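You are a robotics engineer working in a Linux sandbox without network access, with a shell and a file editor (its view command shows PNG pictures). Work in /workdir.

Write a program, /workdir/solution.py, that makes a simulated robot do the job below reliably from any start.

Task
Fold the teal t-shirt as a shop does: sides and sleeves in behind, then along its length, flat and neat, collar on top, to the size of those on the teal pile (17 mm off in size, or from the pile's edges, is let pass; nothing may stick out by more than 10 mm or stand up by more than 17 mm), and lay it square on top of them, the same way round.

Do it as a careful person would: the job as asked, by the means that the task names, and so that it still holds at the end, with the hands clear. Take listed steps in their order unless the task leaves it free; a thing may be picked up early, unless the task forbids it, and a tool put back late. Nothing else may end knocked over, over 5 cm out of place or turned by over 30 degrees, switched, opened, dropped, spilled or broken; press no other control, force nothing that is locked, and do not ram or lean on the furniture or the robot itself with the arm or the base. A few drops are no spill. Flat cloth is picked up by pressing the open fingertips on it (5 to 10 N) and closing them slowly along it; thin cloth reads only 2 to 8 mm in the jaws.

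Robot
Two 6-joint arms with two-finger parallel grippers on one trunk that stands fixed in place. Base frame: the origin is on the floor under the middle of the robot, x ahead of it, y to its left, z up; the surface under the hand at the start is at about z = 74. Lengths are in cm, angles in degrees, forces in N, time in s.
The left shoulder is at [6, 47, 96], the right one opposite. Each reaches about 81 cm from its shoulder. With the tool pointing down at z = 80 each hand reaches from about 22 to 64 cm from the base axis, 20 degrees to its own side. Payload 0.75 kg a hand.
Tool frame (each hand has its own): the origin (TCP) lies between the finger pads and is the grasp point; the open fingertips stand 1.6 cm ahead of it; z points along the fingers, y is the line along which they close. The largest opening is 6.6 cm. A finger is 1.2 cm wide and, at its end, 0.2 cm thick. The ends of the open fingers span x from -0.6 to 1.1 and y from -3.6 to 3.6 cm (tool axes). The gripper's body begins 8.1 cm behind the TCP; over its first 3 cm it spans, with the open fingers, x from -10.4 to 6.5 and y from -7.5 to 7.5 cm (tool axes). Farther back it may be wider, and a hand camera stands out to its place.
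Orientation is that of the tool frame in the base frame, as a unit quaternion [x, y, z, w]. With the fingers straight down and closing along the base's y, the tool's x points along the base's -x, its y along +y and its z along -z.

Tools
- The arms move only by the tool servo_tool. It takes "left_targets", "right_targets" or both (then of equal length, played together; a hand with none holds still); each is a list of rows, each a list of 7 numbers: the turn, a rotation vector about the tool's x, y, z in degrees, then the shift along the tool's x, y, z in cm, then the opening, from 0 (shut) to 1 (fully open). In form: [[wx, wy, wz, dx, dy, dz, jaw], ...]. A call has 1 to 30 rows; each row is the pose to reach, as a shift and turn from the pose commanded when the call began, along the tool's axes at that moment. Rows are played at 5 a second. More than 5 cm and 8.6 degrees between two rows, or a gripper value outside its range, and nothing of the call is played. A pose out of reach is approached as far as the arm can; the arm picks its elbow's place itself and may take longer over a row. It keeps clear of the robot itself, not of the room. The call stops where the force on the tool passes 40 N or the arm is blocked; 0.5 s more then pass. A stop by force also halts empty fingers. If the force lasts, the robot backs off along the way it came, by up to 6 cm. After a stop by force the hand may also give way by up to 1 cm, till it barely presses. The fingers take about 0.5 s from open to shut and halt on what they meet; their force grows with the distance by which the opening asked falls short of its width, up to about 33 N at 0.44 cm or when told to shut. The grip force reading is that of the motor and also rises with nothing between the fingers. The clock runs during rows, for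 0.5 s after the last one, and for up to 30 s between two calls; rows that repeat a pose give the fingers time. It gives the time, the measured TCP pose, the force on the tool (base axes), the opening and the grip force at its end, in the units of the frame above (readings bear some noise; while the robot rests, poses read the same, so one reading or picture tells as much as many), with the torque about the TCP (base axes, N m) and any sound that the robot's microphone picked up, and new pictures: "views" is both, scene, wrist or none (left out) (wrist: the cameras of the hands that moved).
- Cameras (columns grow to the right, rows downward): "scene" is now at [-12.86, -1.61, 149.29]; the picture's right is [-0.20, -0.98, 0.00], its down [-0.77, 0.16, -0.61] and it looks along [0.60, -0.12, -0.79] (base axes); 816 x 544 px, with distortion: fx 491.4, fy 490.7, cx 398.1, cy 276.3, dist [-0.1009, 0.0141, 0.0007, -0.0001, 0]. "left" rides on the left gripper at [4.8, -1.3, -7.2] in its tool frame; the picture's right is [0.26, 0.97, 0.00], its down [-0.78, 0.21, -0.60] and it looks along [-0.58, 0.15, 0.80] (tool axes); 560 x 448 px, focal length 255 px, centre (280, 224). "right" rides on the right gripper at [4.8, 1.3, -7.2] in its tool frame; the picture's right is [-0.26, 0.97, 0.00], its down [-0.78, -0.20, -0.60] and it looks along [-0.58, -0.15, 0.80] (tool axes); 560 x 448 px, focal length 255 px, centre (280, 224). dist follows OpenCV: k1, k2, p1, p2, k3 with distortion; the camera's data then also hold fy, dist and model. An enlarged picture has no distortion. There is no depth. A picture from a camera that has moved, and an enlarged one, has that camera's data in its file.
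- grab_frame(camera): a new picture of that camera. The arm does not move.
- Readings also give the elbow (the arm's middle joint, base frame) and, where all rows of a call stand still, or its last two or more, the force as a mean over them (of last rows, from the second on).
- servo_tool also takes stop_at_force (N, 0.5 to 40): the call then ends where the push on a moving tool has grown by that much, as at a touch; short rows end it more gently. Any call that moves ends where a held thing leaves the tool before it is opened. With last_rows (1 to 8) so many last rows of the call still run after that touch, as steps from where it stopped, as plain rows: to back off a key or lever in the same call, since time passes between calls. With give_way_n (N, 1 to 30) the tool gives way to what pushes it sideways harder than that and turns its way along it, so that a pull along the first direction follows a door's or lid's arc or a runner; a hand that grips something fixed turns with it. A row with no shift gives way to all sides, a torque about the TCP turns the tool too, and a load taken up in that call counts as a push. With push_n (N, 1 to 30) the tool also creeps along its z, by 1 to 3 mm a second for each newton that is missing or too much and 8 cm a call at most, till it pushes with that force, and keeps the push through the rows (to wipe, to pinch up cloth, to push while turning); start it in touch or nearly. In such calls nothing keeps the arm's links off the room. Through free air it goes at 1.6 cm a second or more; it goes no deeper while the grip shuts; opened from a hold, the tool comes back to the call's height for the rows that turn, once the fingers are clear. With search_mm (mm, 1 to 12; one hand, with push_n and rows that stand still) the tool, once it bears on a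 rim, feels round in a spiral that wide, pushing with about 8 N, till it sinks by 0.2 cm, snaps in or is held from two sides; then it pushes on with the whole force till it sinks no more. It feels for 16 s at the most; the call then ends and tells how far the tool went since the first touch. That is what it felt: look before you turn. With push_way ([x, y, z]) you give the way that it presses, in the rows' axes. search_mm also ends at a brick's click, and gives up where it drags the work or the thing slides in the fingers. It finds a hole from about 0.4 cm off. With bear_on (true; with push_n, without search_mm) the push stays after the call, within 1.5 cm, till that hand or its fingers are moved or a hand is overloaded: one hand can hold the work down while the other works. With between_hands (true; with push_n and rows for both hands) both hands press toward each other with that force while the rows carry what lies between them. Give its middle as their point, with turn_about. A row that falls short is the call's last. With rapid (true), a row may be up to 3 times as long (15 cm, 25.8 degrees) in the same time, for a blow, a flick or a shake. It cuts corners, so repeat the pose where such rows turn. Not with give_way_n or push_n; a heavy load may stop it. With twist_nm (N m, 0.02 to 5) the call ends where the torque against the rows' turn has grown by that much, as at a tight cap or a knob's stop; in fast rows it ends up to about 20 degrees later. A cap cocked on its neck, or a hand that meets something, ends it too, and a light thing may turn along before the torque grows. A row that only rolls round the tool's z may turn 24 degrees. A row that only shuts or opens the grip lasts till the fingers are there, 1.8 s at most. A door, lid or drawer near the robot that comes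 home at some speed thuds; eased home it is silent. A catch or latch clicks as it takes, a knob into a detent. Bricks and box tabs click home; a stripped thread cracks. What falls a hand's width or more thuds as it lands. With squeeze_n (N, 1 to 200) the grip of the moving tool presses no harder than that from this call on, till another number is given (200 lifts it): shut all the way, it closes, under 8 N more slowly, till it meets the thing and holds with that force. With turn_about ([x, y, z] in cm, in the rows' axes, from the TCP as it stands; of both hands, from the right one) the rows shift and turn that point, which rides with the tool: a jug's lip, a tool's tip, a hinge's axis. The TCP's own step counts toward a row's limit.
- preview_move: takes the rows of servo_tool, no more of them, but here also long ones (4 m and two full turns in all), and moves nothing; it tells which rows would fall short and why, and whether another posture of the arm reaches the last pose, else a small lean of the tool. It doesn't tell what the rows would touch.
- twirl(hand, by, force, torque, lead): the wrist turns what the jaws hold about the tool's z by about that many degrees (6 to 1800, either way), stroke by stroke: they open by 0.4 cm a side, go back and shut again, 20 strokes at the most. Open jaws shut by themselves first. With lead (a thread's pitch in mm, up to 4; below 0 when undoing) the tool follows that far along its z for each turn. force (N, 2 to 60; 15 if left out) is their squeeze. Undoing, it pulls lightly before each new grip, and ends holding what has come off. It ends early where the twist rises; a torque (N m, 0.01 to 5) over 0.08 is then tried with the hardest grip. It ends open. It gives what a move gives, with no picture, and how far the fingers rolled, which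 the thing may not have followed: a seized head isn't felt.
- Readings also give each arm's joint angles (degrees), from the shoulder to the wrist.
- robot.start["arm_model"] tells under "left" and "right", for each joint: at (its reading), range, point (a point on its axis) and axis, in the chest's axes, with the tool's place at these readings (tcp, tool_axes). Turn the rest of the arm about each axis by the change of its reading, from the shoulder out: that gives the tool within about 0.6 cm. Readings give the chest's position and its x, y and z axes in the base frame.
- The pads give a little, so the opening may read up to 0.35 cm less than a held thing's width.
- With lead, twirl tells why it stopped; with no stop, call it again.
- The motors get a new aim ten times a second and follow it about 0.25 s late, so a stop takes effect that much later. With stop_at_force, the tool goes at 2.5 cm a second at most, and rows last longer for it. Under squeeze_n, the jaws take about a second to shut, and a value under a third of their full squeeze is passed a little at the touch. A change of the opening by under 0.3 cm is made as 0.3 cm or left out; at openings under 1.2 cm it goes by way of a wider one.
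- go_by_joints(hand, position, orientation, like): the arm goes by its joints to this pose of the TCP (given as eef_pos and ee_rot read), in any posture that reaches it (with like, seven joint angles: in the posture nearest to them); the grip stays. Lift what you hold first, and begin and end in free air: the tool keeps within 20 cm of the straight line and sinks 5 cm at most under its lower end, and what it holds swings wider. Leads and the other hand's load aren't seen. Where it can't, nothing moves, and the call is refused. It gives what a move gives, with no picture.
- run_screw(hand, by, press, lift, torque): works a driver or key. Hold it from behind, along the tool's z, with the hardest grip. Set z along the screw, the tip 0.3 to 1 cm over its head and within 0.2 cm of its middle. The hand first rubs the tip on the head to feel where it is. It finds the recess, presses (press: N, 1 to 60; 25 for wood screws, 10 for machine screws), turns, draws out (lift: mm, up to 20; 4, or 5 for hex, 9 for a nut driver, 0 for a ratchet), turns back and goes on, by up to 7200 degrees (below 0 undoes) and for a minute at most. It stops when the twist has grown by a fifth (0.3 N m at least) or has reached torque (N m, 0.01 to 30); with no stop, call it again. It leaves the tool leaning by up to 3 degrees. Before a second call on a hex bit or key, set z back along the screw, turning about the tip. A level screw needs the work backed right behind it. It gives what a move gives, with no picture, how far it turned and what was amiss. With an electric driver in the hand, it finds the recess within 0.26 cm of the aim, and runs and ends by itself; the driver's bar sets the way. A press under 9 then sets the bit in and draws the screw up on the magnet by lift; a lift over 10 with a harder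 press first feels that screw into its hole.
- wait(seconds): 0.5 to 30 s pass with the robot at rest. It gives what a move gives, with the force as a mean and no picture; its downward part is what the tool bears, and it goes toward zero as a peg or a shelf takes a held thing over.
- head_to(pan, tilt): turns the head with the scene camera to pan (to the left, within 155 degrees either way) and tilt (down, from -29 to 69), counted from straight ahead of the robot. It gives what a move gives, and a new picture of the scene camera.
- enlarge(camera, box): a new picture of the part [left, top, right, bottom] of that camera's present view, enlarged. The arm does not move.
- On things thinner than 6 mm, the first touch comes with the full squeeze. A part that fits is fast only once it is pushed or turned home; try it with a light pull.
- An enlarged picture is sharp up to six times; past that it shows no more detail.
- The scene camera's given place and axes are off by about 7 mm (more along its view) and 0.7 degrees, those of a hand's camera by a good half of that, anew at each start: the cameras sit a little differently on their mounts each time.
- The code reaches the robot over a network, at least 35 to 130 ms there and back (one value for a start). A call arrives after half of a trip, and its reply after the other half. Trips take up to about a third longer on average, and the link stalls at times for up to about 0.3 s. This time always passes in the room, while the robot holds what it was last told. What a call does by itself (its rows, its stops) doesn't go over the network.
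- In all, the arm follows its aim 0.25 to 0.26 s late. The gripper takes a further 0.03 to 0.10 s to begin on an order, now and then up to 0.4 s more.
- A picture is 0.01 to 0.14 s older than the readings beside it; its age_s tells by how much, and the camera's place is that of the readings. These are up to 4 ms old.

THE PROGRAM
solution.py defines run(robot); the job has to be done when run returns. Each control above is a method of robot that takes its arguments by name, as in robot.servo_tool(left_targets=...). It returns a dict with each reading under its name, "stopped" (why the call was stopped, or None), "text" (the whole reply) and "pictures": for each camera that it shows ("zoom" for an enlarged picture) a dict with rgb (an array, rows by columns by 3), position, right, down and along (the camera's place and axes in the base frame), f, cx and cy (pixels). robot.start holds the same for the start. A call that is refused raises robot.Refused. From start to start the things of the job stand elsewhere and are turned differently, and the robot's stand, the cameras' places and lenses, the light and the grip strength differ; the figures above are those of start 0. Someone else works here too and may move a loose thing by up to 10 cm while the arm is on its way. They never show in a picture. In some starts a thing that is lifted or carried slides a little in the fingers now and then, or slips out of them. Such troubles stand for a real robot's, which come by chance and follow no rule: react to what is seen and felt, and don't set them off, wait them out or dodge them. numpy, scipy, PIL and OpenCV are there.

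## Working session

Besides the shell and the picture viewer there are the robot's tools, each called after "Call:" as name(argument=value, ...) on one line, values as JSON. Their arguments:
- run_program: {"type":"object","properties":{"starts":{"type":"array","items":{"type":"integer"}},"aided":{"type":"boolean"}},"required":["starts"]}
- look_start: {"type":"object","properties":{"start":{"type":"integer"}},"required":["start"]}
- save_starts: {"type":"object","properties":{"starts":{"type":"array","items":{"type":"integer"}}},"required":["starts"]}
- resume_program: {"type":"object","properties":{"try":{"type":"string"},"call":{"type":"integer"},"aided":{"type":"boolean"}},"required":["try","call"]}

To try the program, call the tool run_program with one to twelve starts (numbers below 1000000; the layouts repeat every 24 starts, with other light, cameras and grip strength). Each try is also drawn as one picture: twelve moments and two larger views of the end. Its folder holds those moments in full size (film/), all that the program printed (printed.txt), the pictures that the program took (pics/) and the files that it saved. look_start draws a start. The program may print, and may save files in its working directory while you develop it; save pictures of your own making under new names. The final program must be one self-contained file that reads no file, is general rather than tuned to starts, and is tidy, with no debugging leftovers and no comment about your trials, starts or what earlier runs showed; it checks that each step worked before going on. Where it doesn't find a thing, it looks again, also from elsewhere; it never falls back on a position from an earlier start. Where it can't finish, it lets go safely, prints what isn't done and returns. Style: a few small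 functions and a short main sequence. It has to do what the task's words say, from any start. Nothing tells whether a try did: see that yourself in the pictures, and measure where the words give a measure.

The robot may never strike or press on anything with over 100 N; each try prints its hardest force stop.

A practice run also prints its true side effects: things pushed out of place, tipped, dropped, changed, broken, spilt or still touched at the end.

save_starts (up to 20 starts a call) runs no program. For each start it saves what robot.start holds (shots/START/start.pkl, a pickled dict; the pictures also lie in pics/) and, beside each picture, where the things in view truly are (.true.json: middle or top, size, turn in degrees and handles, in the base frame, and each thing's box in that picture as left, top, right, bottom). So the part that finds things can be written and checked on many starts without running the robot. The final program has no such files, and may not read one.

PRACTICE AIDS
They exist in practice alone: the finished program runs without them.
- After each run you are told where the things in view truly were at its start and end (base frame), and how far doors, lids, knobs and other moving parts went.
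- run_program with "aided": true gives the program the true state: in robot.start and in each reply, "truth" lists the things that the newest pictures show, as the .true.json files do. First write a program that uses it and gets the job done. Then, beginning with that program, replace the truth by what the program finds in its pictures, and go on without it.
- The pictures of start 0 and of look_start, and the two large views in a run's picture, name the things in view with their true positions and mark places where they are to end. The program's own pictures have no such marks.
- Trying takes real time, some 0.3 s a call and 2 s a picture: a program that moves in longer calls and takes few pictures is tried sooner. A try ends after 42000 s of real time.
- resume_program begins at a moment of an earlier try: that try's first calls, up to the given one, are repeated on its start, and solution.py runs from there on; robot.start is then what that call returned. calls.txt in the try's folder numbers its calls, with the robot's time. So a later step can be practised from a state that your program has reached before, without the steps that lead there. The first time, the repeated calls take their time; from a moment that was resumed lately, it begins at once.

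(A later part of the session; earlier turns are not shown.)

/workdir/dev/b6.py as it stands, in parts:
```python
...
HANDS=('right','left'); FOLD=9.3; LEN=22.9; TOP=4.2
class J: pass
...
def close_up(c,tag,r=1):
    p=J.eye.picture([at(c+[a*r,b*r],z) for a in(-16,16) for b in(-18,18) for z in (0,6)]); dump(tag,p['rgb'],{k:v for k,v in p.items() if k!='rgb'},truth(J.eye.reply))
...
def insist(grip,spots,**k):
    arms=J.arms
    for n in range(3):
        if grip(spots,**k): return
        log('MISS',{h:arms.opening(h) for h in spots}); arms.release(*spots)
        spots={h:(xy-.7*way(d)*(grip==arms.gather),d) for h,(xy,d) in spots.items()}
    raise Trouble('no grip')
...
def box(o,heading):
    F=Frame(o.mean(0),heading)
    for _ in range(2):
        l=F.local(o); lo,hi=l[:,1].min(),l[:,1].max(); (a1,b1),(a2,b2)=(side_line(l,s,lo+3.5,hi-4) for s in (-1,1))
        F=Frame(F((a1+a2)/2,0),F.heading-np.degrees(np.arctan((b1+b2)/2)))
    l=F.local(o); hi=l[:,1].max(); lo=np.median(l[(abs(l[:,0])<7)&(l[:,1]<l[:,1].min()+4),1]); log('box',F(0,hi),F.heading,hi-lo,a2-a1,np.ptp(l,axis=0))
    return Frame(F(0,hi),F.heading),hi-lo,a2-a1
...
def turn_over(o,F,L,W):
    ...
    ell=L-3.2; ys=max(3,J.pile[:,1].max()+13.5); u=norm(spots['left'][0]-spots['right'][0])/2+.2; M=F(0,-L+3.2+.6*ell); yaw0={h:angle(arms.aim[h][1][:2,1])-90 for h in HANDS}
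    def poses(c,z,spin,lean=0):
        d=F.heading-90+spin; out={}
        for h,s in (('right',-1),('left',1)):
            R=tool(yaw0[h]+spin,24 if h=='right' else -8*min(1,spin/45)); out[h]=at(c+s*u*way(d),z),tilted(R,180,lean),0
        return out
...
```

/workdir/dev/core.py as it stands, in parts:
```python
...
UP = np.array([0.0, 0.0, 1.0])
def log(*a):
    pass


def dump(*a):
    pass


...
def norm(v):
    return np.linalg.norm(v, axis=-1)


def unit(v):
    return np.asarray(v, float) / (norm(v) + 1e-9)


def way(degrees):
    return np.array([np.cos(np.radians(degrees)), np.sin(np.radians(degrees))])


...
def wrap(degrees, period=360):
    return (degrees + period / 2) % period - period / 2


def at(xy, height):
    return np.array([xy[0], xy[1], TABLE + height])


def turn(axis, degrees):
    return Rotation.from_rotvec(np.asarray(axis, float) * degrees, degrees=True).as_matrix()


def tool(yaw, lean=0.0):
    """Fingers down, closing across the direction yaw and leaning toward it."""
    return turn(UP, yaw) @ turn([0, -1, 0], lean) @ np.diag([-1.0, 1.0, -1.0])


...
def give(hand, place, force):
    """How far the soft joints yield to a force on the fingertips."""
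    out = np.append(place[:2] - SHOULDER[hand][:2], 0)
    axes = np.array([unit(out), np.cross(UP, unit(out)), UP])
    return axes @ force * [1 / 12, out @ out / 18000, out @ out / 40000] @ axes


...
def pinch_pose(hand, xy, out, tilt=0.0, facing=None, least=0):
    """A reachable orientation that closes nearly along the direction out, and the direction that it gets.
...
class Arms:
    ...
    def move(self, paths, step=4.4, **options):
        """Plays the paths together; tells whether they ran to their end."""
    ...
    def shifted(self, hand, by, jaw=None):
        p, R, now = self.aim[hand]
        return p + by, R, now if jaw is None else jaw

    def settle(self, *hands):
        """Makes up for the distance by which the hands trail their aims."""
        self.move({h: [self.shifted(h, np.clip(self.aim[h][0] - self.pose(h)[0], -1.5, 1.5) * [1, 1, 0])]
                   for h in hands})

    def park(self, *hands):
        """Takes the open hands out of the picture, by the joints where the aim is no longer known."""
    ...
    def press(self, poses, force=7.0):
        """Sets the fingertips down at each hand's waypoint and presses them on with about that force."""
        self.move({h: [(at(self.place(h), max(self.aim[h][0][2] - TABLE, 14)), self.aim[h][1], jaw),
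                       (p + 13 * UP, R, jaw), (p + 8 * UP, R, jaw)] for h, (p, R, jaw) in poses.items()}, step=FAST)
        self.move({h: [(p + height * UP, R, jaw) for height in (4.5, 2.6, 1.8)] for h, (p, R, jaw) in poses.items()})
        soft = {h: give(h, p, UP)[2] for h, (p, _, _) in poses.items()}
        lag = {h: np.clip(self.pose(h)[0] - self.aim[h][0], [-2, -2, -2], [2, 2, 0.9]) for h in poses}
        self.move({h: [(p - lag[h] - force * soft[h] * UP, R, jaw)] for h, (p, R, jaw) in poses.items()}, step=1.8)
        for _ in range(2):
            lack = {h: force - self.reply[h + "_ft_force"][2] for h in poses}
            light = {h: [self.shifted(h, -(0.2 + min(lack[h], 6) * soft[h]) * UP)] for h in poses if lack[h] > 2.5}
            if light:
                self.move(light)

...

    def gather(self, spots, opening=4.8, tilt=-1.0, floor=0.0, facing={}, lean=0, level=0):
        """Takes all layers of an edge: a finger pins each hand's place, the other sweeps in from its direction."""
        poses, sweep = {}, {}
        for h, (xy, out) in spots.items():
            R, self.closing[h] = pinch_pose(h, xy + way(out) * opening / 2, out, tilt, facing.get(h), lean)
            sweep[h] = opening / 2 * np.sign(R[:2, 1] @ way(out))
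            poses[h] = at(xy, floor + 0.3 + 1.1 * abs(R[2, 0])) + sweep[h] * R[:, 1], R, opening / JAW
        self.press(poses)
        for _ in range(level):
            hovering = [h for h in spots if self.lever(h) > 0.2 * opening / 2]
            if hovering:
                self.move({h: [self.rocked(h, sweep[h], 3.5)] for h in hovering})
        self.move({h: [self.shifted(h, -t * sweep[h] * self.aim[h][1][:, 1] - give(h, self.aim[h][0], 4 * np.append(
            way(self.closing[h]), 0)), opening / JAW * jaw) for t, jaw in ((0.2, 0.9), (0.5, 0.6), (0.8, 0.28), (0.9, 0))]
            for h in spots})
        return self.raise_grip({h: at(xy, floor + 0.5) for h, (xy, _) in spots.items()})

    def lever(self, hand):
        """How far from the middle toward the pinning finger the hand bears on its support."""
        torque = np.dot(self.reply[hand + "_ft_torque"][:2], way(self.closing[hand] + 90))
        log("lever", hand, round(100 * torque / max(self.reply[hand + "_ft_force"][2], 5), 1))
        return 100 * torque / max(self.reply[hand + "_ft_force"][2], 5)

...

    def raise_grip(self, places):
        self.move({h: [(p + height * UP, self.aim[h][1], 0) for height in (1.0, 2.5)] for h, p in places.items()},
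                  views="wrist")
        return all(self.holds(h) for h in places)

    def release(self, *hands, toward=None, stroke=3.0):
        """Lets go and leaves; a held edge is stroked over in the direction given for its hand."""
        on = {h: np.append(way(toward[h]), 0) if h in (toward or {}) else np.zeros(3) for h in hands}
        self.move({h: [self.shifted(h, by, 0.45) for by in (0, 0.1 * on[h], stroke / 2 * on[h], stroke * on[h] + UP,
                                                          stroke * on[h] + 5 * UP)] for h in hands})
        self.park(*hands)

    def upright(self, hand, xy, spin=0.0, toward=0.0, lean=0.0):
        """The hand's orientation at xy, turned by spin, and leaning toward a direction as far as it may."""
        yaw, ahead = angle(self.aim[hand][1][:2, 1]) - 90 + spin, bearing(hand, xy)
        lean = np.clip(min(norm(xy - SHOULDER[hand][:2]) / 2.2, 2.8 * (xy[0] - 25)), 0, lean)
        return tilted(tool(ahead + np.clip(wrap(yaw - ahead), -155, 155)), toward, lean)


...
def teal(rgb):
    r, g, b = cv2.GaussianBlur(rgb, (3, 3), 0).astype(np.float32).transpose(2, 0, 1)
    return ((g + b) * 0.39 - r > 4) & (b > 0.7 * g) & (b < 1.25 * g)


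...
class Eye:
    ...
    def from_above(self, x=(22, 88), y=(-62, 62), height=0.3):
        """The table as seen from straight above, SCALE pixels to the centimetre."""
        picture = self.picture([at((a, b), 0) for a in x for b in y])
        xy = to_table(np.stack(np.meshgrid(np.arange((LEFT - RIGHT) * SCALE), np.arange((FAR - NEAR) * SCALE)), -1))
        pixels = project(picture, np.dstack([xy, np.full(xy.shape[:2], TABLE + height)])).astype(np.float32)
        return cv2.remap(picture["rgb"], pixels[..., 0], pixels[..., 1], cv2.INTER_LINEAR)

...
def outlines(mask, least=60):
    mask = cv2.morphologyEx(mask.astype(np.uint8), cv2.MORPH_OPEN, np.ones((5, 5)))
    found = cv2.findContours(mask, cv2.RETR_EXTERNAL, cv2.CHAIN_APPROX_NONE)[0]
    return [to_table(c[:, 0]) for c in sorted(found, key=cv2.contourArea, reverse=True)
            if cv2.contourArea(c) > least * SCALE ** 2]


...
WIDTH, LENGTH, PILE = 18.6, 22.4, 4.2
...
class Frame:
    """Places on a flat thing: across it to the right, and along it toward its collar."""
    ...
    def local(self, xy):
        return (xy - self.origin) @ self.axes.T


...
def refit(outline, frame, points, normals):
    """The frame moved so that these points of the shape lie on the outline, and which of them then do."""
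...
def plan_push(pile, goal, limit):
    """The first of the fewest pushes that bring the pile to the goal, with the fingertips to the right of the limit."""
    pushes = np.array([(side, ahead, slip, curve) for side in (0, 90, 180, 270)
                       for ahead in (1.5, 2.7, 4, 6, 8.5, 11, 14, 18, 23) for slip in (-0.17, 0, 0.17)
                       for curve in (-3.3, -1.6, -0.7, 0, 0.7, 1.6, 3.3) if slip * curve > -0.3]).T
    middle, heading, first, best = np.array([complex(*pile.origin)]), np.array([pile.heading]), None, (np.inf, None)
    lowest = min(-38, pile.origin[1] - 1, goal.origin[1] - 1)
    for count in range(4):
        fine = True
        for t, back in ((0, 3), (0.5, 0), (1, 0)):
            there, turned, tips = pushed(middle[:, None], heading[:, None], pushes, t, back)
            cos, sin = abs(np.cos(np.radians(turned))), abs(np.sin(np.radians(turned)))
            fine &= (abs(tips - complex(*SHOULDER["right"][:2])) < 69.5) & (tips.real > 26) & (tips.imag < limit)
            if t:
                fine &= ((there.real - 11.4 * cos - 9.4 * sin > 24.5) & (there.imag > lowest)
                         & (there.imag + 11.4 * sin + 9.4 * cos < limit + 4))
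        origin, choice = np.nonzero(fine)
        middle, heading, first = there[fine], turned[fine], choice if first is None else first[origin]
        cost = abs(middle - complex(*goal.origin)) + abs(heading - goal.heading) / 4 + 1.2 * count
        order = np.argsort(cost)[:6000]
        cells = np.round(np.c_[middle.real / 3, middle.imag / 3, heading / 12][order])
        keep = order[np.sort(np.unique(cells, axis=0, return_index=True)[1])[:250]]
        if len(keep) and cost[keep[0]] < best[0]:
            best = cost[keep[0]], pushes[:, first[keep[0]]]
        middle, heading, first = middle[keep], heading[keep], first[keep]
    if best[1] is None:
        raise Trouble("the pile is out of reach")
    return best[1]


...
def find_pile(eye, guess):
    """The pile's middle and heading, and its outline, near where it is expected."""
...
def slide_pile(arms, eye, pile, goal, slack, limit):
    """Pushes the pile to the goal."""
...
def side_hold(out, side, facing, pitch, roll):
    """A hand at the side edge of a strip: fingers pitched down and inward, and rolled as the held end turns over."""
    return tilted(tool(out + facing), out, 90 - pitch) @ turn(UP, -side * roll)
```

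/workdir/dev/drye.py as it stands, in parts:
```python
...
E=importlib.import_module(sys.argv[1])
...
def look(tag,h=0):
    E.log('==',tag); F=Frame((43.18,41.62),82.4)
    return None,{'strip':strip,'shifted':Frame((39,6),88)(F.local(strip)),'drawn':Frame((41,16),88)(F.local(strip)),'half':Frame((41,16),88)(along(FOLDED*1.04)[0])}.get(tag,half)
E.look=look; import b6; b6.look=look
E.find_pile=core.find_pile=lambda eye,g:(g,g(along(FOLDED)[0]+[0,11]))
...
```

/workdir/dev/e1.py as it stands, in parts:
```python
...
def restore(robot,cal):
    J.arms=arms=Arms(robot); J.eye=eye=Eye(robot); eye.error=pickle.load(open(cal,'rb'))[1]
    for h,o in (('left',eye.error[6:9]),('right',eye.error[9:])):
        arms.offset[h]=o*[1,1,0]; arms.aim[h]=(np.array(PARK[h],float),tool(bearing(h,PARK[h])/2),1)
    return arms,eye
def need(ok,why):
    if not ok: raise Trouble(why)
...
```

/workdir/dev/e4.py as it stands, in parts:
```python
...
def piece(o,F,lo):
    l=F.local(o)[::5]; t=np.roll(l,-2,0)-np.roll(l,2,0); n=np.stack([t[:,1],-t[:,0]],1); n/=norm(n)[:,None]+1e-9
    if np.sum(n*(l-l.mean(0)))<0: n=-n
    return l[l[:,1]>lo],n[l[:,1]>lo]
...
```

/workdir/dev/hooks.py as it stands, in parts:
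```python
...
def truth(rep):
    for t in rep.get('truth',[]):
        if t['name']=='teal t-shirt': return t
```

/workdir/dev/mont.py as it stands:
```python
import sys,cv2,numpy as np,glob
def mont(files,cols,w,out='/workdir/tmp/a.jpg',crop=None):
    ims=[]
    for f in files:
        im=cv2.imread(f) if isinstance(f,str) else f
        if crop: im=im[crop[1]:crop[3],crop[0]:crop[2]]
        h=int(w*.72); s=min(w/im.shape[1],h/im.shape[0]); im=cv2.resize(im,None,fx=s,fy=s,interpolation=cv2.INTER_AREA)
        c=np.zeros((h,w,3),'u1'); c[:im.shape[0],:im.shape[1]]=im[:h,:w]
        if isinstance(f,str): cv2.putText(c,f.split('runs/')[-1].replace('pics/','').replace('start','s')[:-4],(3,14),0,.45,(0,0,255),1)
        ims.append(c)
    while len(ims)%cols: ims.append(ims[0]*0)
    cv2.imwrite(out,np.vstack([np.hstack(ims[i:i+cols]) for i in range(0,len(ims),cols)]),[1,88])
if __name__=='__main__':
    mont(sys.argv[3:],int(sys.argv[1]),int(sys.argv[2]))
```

```bash
cd /workdir && python3 - <<'E'
s=open('dev/core.py').read()
s=s.replace("9.4 * sin > 24.5)","9.4 * sin > 23)")
a=s.index("        for _ in range(level):"); b=s.index("        self.move({h: [self.shifted(h, -t * sweep[h]")
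s=s[:a]+s[b:]
a=s.index("    def lever(self"); b=s.index("    def raise_grip")
s=s[:a]+s[b:]
s=s.replace("lean=0, level=0):","lean=0):").replace("        for _ in range(2):\n            lack","        for _ in range(3):\n            lack")
open('dev/core.py','w').write(s)
E
cat > dev/e7.py <<'E'
import sys; sys.path.insert(0,'/workdir/dev')
from e1 import *
from e4 import piece
SIDE={'left':1,'right':-1}; XF=36.8
def whole(tag,near):
    view=J.eye.from_above(height=.6); o=min(outlines(teal(view),300),key=lambda o:norm(o-near).min()); t=truth(J.eye.reply); dump(tag,view,o,t); log(tag,t and (t['top_z'],t['own_corners'],t['neck'])); return view,o
def slide_strip(arms,F,L):
    a=F(0,-3.6); b=np.array([XF,L+8-3.6]); R,_=pinch_pose('left',a,F.heading-90)
    arms.press({'left':(at(a,.3),R,.7)},8); lag=-give('left',at(a,0),-5*np.append(unit(b-a),0))
    p=arms.aim['left'][0]; arms.move({'left':[(p+np.append(b-a,0)+lag,turn(UP,90-F.heading)@R,.7)]},step=2,views='wrist')
    arms.move({'left':[arms.shifted('left',6*UP-lag)]}); arms.park('left')
def hem_on_pile(arms,o,F,L,P):
    insist(arms.gather,{'right':(F(0,-L+2.8),F.heading+180)},tilt=1)
    def pose(xy,z,lean=0): return at(xy,z),arms.upright('right',xy,wrap(P.heading-F.heading+180),P.heading,lean),0
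    need(arms.move({'right':[pose(F(0,-L+1),9),pose(P(0,-7),11)]},step=3,views='both'),'lift')
    need(arms.move({'right':[pose(P(0,-1),PILE+3.2,10),pose(P(0,7.2),PILE+2,20)]},step=3,views='both'),'drag'); arms.settle('right')
    arms.release('right',toward={'right':P.heading})
def collar_over(arms,G,W,P,v=6):
    H=G.heading; K={'left':90,'right':-90}; u=W/2-1.3
    insist(arms.gather,{h:(G(s*(W/2-2.7),-v),H-90*s) for h,s in SIDE.items()},facing=KF,lean=16,tilt=0,floor=.2)
    def pose(d,z,pitch,rolls,H): return {h:(at(P(0,d-11.4)+s*u*way(H-90),z),side_hold(H-90*s,s,KF[h],pitch,rolls[s<0]),0) for h,s in SIDE.items()}
    def play(keys,**k): need(arms.move({h:[p[h] for p in keys] for h in SIDE},**k) and all(map(arms.holds,SIDE)),'move')
    B=P.heading+180; end=22.6-v
    play([pose(-13,9,75,(20,20),B),pose(-6,16,62,(65,65),B),pose(1,17,58,(100,100),B)],step=2.6,views='both'); close_up(P(0,-11),'z_mid')
    play([pose(8,14,62,(135,135),B),pose(end-2,9,70,(170,170),B),pose(end,PILE+2.6,74,(180,180),B)],step=2.4,views='both'); arms.settle(*SIDE)
    arms.release(*SIDE,toward={h:B-90*s for h,s in SIDE.items()},stroke=3)
KF={'left':-90,'right':-90}
def run(robot):
    arms,eye=restore(robot,'/workdir/runs/015_start54/01_cal.pkl'); arms.park('left','right'); P=Frame((XF,-9),-90)
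    try:
        home,J.pile=find_pile(eye,Frame((56.6,-19.8),14)); view,o=look('strip',.6); F,L,W=box(o,85)
        slide_strip(arms,F,L); view,o=look('slid',.6); F,L,W=box(o,88); close_up(F(0,-20),'z_slid',1.2); shape=piece(o,F,-11)
        P=slide_pile(arms,eye,home,P,1.7,1); close_up(P.origin,'z_pile'); log([(t['centre'],t['yaw']+90) for t in getattr(eye,'reply',{}).get('truth',[]) if 'folded' in t['name']])
        hem_on_pile(arms,o,F,L,P); view,o=whole('drawn',P.origin); close_up(P(0,-10),'z_drawn',1.2)
        G=Frame(P(0,9.5-L+1.5),P.heading+180); l=G.local(o); c=l[abs(l[:,0])<8,1].max(); G2,on=refit(o,Frame(G(0,c),G.heading),*shape); log('collar',c,G.local(G2.origin),G2.heading-G.heading,on.mean())
        collar_over(arms,G2,W,P)
    except Trouble as e: log('TROUBLE',e); print(e); arms.release(*HANDS)
    v=eye.from_above(height=6); t=truth(eye.reply); dump('end',v,t); log('END',t and (t['top_z'],P.local(np.array(t['corners'])[:,:2]).round(1).tolist(),P.local(np.array(t['neck'][:2])))); close_up(P.origin,'z_end',.9)
    q=P(0,-25); arms.move({'left':[(at(q,22),tool(P.heading),1),(at(q,7),tool(P.heading,10),1)]},step=8,views='wrist'); arms.park('left')
E
python3 - <<'E'
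s=open('/workdir/dev/drye.py').read()
s=s.replace("{'strip':strip,","{'strip':strip,'slid':Frame((38,51),88)(F.local(strip)),")
s=s.replace("E.look=look;","E.whole=lambda t,n:(None,Frame((37.5,23),89)(Frame((43.18,41.62),82.4).local(strip))); E.look=look;")
open('/workdir/dev/drye.py','w').write(s)
E
python3 dev/drye.py e7 | sed 's/ T\[[^]]*\]//g' | tail -62
```

```text
'Eye' object has no attribute 'reply'
  t=1.1 | l [24. 64. 38.] lean0 o6.60 | r [ 24. -64.  38.] lean0 o6.60 
[0] == strip
[0] box [43.18 41.62] 82.375295298559 42.83220202960817 19.06035930420003 [20.8  43.49]
  t=4.0 | l [42.7 38.   8.3] lean0 o4.62 
  t=5.1 | l [42.7 38.   2.1] lean0 o4.62 
  t=6.0 | l [42.9 38.4  0. ] lean0 o4.62 
  t=7.7 | l [36.8 47.9  0. ] lean0 o4.62 
  t=8.6 | l [37.  47.6  6. ] lean0 o4.62 
  t=11.3 | l [24. 64. 38.] lean0 o6.60 
[0] == slid
[0] box [38. 51.] 87.97615345767586 42.832266833048024 19.0601082419175 [20.8  43.49]
[0] pile [ 56.6 -19.8] 14
  t=14.2 | r [55.7 -6.8  7.6] lean21 o5.61 
  t=17.3 | r [ 63.2 -32.7   1.6] lean9 o5.61 
  t=18.0 | r [ 65.  -30.9   1.6] lean11 o5.61 
  t=20.5 | r [ 24. -64.  38.] lean0 o6.60 
[0] expect [ 54.68 -37.96] -45.4 [270.    18.    -0.17  -3.3 ]
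[0] pile [ 54.68 -37.96] -45.4
  t=22.4 | r [ 64.4 -49.    7.6] lean12 o5.61 
  t=24.5 | r [ 53.9 -39.5   1.6] lean18 o5.61 
  t=25.2 | r [ 55.4 -41.5   1.6] lean18 o5.61 
  t=27.1 | r [ 24. -64.  38.] lean0 o6.60 
[1] expect [ 47.49 -29.62] -53.099999999999994 [180.   11.    0.   -0.7]
[1] pile [ 47.49 -29.62] -53.099999999999994
  t=30.4 | r [ 56.4 -41.3   7.6] lean18 o5.61 
  t=33.9 | r [ 36.6 -20.8   1.6] lean18 o5.61 
  t=34.6 | r [ 36.6 -23.3   1.6] lean18 o5.61 
  t=37.3 | r [ 24. -64.  38.] lean0 o6.60 
[1] expect [36.49 -9.05] -89.9 [180.    23.    -0.17  -1.6 ]
[1] pile [36.49 -9.05] -89.9
[1] []
  t=40.0 | r [36.9  8.6  8.8] lean28 o4.80 
  t=41.1 | r [36.9  8.6  2.6] lean28 o4.80 
  t=42.0 | r [36.7  8.4  0.1] lean28 o4.80 
  t=43.3 | r [36.1 11.   0.1] lean30 o0.30 
  t=44.2 | r [36.6 11.   3. ] lean30 o0.30 
  t=46.1 | r [36.5 -2.1 11. ] lean0 o0.30 
  t=47.8 | r [ 36.5 -16.3   6.2] lean20 o0.30 
  t=48.5 | r [ 36.3 -16.5   6.2] lean20 o0.30 
  t=50.0 | r [ 36.3 -19.5  11.2] lean20 o2.97 
  t=51.9 | r [ 24. -64.  38.] lean0 o6.60 
[1] collar 0.32190458901284213 [1.07 0.26] -1.0882312079725551 1.0
  t=55.2 | l [46.6 16.9  8.8] lean16 o4.80 | r [28.2 17.5  9. ] lean28 o4.80 
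  t=56.3 | l [46.6 16.9  2.6] lean16 o4.80 | r [28.2 17.5  2.8] lean28 o4.80 
  t=57.2 | l [46.8 17.3  0.4] lean16 o4.80 | r [28.  17.3  0.2] lean28 o4.80 
  t=58.5 | l [44.3 17.2  0.4] lean16 o0.30 | r [31.1 16.7  0.2] lean29 o0.30 
  t=59.4 | l [44.2 16.9  3.2] lean16 o0.30 | r [30.6 17.2  3.2] lean29 o0.30 
  t=63.5 | l [44.7  1.4 17. ] lean26 o0.30 | r [28.2  1.3 17. ] lean32 o0.30 
  t=66.4 | l [ 44.7 -14.2   6.8] lean42 o0.30 | r [ 28.3 -14.3   6.8] lean16 o0.30 
  t=67.1 | l [ 44.9 -13.9   6.8] lean42 o0.30 | r [ 28.1 -14.5   6.8] lean16 o0.30 
  t=68.6 | l [ 47.9 -13.9  11.8] lean48 o2.97 | r [ 25.1 -14.5  11.8] lean16 o2.97 !!right JOINT [-22.  42. 174.]
  t=71.3 | l [24. 64. 38.] lean0 o6.60 | r [ 24. -64.  38.] lean0 o6.60 
```

```bash
cd /workdir && sed -i 's/(170,170),B),pose(end,PILE+2.6,74,(180,180)/(170,160),B),pose(end,PILE+2.6,74,(180,168)/' dev/e7.py && python3 dev/drye.py e7 | grep -c '!!'; cp dev/e7.py solution.py
```

```text
0
```

Call:
resume_program(try="015_start54", call=91, aided=true)

```text
start 54: the program ran to its end; ended at 287 s after 71 calls; force stops 0; side effects: te pile was pushed out of place; picture: runs/023_start54/film.png
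truly, at the start (base frame, cm): teal t-shirt middle [46.8, 10.2, 76.2], its own corners (two of the hem, then the upper outer ends) [[41.3, 9.3, 74.3], [47.3, 10.6, 74.2], [48.3, 3.3, 74.1], [45.7, 22.4, 74.2]], the middle of its top edge [52.2, 12.3, 74.2], 22% lying open; folded teal t-shirt middle [56.6, -19.7, 77.1], turned -76.0 degrees; folded teal t-shirt middle [57.6, -18.5, 75.0], turned -79.0 degrees
truly, at the end (base frame, cm): teal t-shirt middle [35.5, -8.1, 79.6], its own corners (two of the hem, then the upper outer ends) [[42.0, -11.3, 79.2], [30.9, -17.9, 79.0], [35.3, -5.8, 78.7], [43.7, -4.1, 79.2]], the middle of its top edge [38.4, -18.9, 78.3], 29% lying open
```

```bash
cd /workdir; R=runs/023_start54; cat $R/log.txt | sed 's/ T\[[^]]*\]//g' | grep -v "edge \|lean0.*o6.[56]" | cut -c1-230; ls $R $R/pics | grep png | tr '\n' ' '
```

```text
[9] PILE MOVED [ 1.69 -0.51]
[9] dump 01_strip
[9] strip area 787 top_z 76.9
[9] box [43.23 41.6 ] 82.29233858331423 42.82664575619476 19.05627170061385 [20.79 43.5 ]
  t=177.9 | l [42.7 38.   8.3] e[-0.1  0.1 -0.1] lean0 F[1 0 2] o4.60 g0
  t=179.2 | l [42.7 38.   2.1] e[0.1 0.  0.1] lean0 F[2 0 2] o4.60 g0
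  t=180.2 | l [42.7 38.  -0. ] e[ 0.1 -0.   0.2] lean0 F[1 0 6] o4.60 g0
  t=182.0 | l [36.5 47.5 -0. ] e[ 0.4 -0.3  0.2] lean0 F[ 6 -3 15] o4.58 g0
  t=183.0 | l [36.7 47.2  6. ] e[-1.  -0.1 -1.4] lean0 F[-1  2 -2] o4.60 g0
[74] dump 02_slid
[74] slid area 824 top_z 76.9
[74] box [36.39 50.81] 95.13816322420737 43.59508022414599 19.66750699443582 [20.93 44.04]
[76] dump 03_z_slid
[78] pile [ 56.83 -19.6 ] 12.942625999450684
  t=190.1 | r [57.4 -6.3  7.6] e[-0.3 -0.6 -1.1] lean25 F[-5 -4  1] o5.60 g0
  t=192.3 | r [ 60.1 -21.2   1.6] e[-0.5  0.1 -0.8] lean15 F[-9 -5  1] o5.60 g0
  t=193.4 | r [ 60.3 -18.7   1.6] e[-0.3 -1.1 -0.9] lean16 F[ 3  0 11] o5.66 g2
[96] expect [ 55.75 -30.7 ] -4.657374000549318 [270.    11.     0.17  -1.6 ]
[97] pile [ 57.38 -31.89] -2.710205078125007
  t=199.1 | r [ 71.9 -36.5   7.6] e[-0.6 -0.6 -0.7] lean23 F[-7 -2 -1] o5.60 g0
  t=203.7 | r [ 38.4 -29.1   1.6] e[-0.4 -0.3 -1.4] lean18 F[ 5  1 -3] o5.60 g0
  t=204.5 | r [ 38.9 -31.6   1.6] e[-0.4  0.2 -1.2] lean18 F[ 4  1 -4] o5.60 g0
[122] expect [ 39.94 -16.9 ] -78.610205078125 [180.   23.    0.   -3.3]
[124] pile [ 37.21 -16.17] -63.43451118469238
  t=210.3 | r [34.1 -1.3  7.6] e[ 0.  -0.1 -0.1] lean18 F[1 2 1] o5.60 g0
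  t=213.9 | r [ 44.7 -16.2   1.6] e[-0.7 -0.4 -1.5] lean18 F[6 6 2] o5.60 g0
  t=214.8 | r [ 45.1 -13.7   1.6] e[-0.4 -0.7 -0.5] lean18 F[-7 -7  2] o5.60 g0
[146] expect [ 38.82 -27.05] -99.73451118469238 [ 0.  11.   0.  -3.3]
[148] pile [ 39.64 -28.14] -92.83410644531249
  t=220.9 | r [ 38.9 -42.8   7.6] e[ 0.2 -0.  -0.2] lean18 F[0 0 2] o5.60 g0
  t=224.5 | r [ 40.  -21.8   1.6] e[ 0.1 -0.5  0.3] lean18 F[-4 -7 10] o5.60 g0
  t=225.3 | r [ 39.8 -24.3   1.6] e[-0.4  0.1 -0.5] lean18 F[ 2  1 -1] o5.60 g0
[170] expect [ 40.53 -10.16] -92.83410644531249 [180.  18.   0.   0.]
[172] pile [ 40.36 -10.25] -91.73571014404295
  t=231.1 | r [ 53.1 -11.5   7.6] e[-0.  -0.5 -1. ] lean11 F[-9 -6  0] o5.60 g0
  t=233.5 | r [ 46.2 -10.2   1.6] e[ 0.  -0.3 -0.7] lean16 F[-3 -2  1] o5.60 g0
  t=234.5 | r [ 48.7 -10.2   1.6] e[-0.6 -0.2 -1. ] lean12 F[-7 -5  1] o5.60 g0
[188] expect [36.36 -9.55] -88.93571014404296 [270.     4.     0.17   0.7 ]
[190] pile [ 36.22 -10.06] -91.73570251464844
[191] dump 04_z_pile
[191] []
  t=240.6 | r [40.5  7.8  8.8] e[-0.6 -1.  -1. ] lean28 F[-3 -8  1] o4.80 g0
  t=241.8 | r [40.5  7.8  2.6] e[-0.6 -0.7 -1.1] lean28 F[-3 -8  2] o4.80 g0
  t=242.6 | r [41.1  8.5  1.1] e[-0.4 -0.3 -0.4] lean29 F[-5 -9  6] o4.78 g0
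  t=244.1 | r [40.2 11.2  1.2] e[ 0.2 -0.6 -0.3] lean32 F[-3 -9  6] o0.25 g33
  t=245.1 | r [40.  10.2  3. ] e[-0.2 -0.5 -2.1] lean32 F[4 9 1] o0.25 g33
  t=247.1 | r [36.4 -3.1 11. ] e[-0.3 -0.3 -2.6] lean0 F[ 5  6 -2] o0.23 g33
  t=249.1 | r [ 36.  -17.3   6.2] e[-0.5  0.1 -1.3] lean19 F[ 4  4 -1] o0.22 g33
  t=249.9 | r [ 36.5 -17.4   6.2] e[-0.8 -0.1 -1.3] lean19 F[-1  0 -1] o0.22 g32
  t=251.8 | r [ 36.4 -20.4  11.2] e[-0.9 -0.4 -1.7] lean19 F[-1  0 -3] o3.02 g0
[343] dump 05_drawn
[343] drawn (82.0, [[41.9, -11.0, 79.2], [31.8, -17.9, 79.9], [37.9, 10.9, 74.6], [32.3, 11.6, 76.2]], [35.1, 22.6, 74.2])
[344] dump 06_z_drawn
[344] collar 1.1606359368551864 [-2.    1.33] 0.16800758111629932 0.9459459459459459
  t=258.1 | l [44.6 17.7  8.8] e[-0.4  0.6  0.1] lean16 F[0 1 1] o4.80 g0 | r [25.6 18.6  9. ] e[-0.2 -0.7 -1.2] lean28 F[-3 -9 -1] o4.80 g0
  t=259.3 | l [44.6 17.7  2.6] e[-0.2  0.3 -0. ] lean16 F[ 1 -1  2] o4.80 g0 | r [25.6 18.6  2.8] e[-0.2 -0.3 -0.6] lean28 F[ -3 -11   4] o4.80 g0
  t=260.2 | l [44.8 17.3  0.4] e[-0.5  0.6  0.8] lean16 F[-2  2  2] o4.80 g0 | r [25.8 18.9  0.8] e[-0.4 -0.5  1.3] lean29 F[ -2 -11   5] o4.80 g0 right hand out of reach, approached as far as the arm can: row 1 (row 1: the arm wo
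  t=261.0 | l [44.3 17.9  0.7] e[ 0. -0.  0.] lean15 F[-3  3  2] o4.80 g0
  t=261.8 | l [44.3 17.9  0.2] e[-0.   0.  -0.1] lean15 F[-3  2  2] o4.80 g0
  t=262.6 | l [44.3 17.9 -0.2] e[ 0.  -0.1  0.3] lean15 F[-4  4  8] o4.81 g0
  t=264.2 | l [41.7 17.9 -0.2] e[ 1.  -0.5  0.3] lean15 F[ 6 -2  9] o0.23 g33 | r [28.5 17.7  2.1] e[-0.3 -0.1 -0.7] lean28 F[0 1 2] o0.35 g4
  t=265.2 | l [42.2 17.7  3.2] e[-0.5  0.3 -2. ] lean15 F[-1  0 -3] o0.23 g33 | r [28.  18.1  3.2] e[ 0.1 -0.6 -1.9] lean29 F[3 8 0] o0.35 g4
  t=269.3 | l [45.1  0.1 17. ] e[-0.1  0.1 -1.3] lean27 F[0 0 0] o0.22 g32 | r [28.   0.6 17. ] e[ 0.  -0.3 -2.2] lean32 F[2 7 0] o0.34 g4
[520] dump 07_z_mid
  t=272.5 | l [ 44.6 -15.5   6.8] e[-0.2  0.1 -0.6] lean45 F[-6  9  3] o0.22 g33 | r [ 27.5 -15.    6.8] e[-0.1 -0.1 -1.2] lean16 F[ 1  5 -2] o0.34 g4
  t=273.4 | l [ 44.8 -15.6   6.8] e[-0.3 -0.1 -0.6] lean46 F[-7  8  2] o0.22 g33 | r [ 27.6 -14.9   6.8] e[-0.1 -0.3 -1.3] lean16 F[ 0  3 -1] o0.34 g5
  t=275.7 | l [ 47.8 -15.7  11.8] e[-0.4  0.2 -3.1] lean53 F[ 7 -8 -3] o3.02 g0 | r [ 24.6 -14.8  11.8] e[-0.  -0.8 -1.7] lean16 F[ 0 -1 -3] o2.94 g0
[666] dump 08_end
[666] END (82.0, [[12.5, -9.0], [7.3, 8.2], [-11.6, 4.5], [-8.6, -11.4]], array([-2.45,  8.77]))
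[668] dump 09_z_end
  t=284.2 | l [37.  14.9  7. ] e[-0.2  0.1  0.1] lean10 F[ 1 -1  2] o6.60 g0
01_strip.png 02_slid.png 03_z_slid.png 04_z_pile.png 05_drawn.png 06_z_drawn.png 07_z_mid.png 08_end.png 09_z_end.png film.png 116_zoom.png 117_scene.png 119_zoom.png 120_zoom.png 124_left.png 128_zoom.png 129_zoom.png 130_zoom.png 136_zoom.png 142_zoom.png 148_zoom.png 154_zoom.png 159_zoom.png 160_zoom.png 166_right.png 167_right.png 167_scene.png 168_right.png 168_scene.png 172_zoom.png 173_zoom.png 182_left.png 182_right.png 183_left.png 183_right.png 183_scene.png 184_zoom.png 185_left.png 185_right.png 185_scene.png 191_zoom.png 192_zoom.png 193_left.png 
```

```bash
cd /workdir && R=runs/023_start54; P=$R/pics; python3 dev/mont.py 3 660 $R/03_z_slid.png $R/04_z_pile.png $P/167_right.png $R/06_z_drawn.png $P/182_left.png $P/183_left.png $P/183_right.png $R/09_z_end.png $P/193_left.png
```

```text
(no output)
```

View /workdir/tmp/a.jpg

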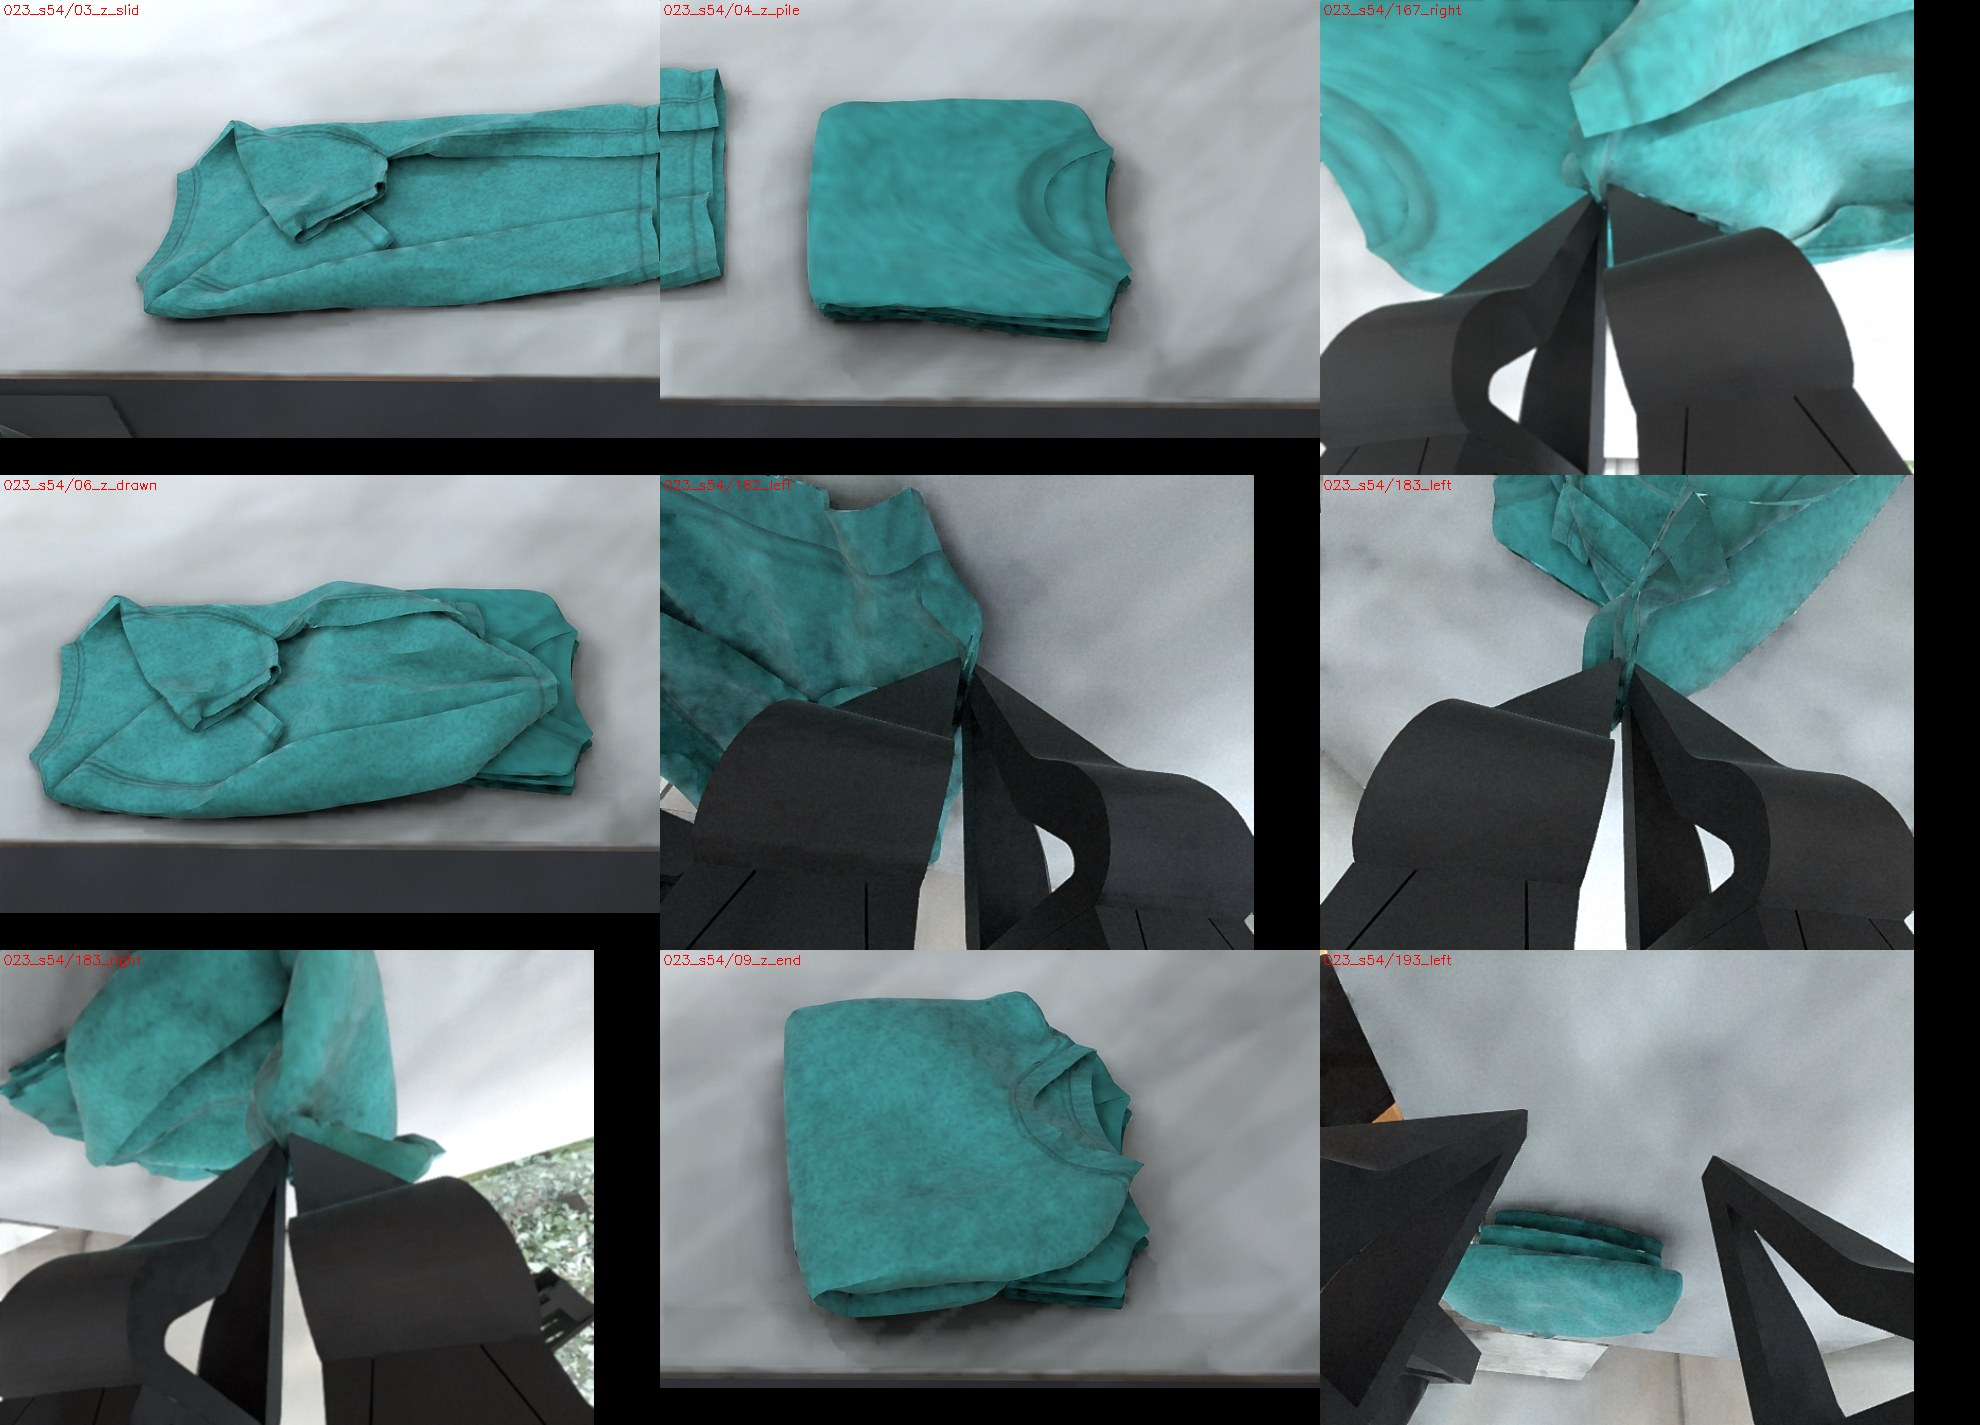

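```bash
cd /workdir
R=runs/023_start54; P=$R/pics; python3 - <<'E'
import cv2
im=cv2.imread('/workdir/runs/023_start54/pics/185_scene.png'); cv2.imwrite('/workdir/tmp/c.png',cv2.resize(im[200:420,330:640],None,fx=3,fy=3,interpolation=cv2.INTER_CUBIC))
im=cv2.imread('/workdir/runs/023_start54/08_end.png'); cv2.imwrite('/workdir/tmp/d.png',im[380:720,560:960])
E
python3 dev/mont.py 3 660 $P/182_right.png $R/07_z_mid.png tmp/c.png $P/185_left.png $P/185_right.png tmp/d.png
```

```text
(no output)
```

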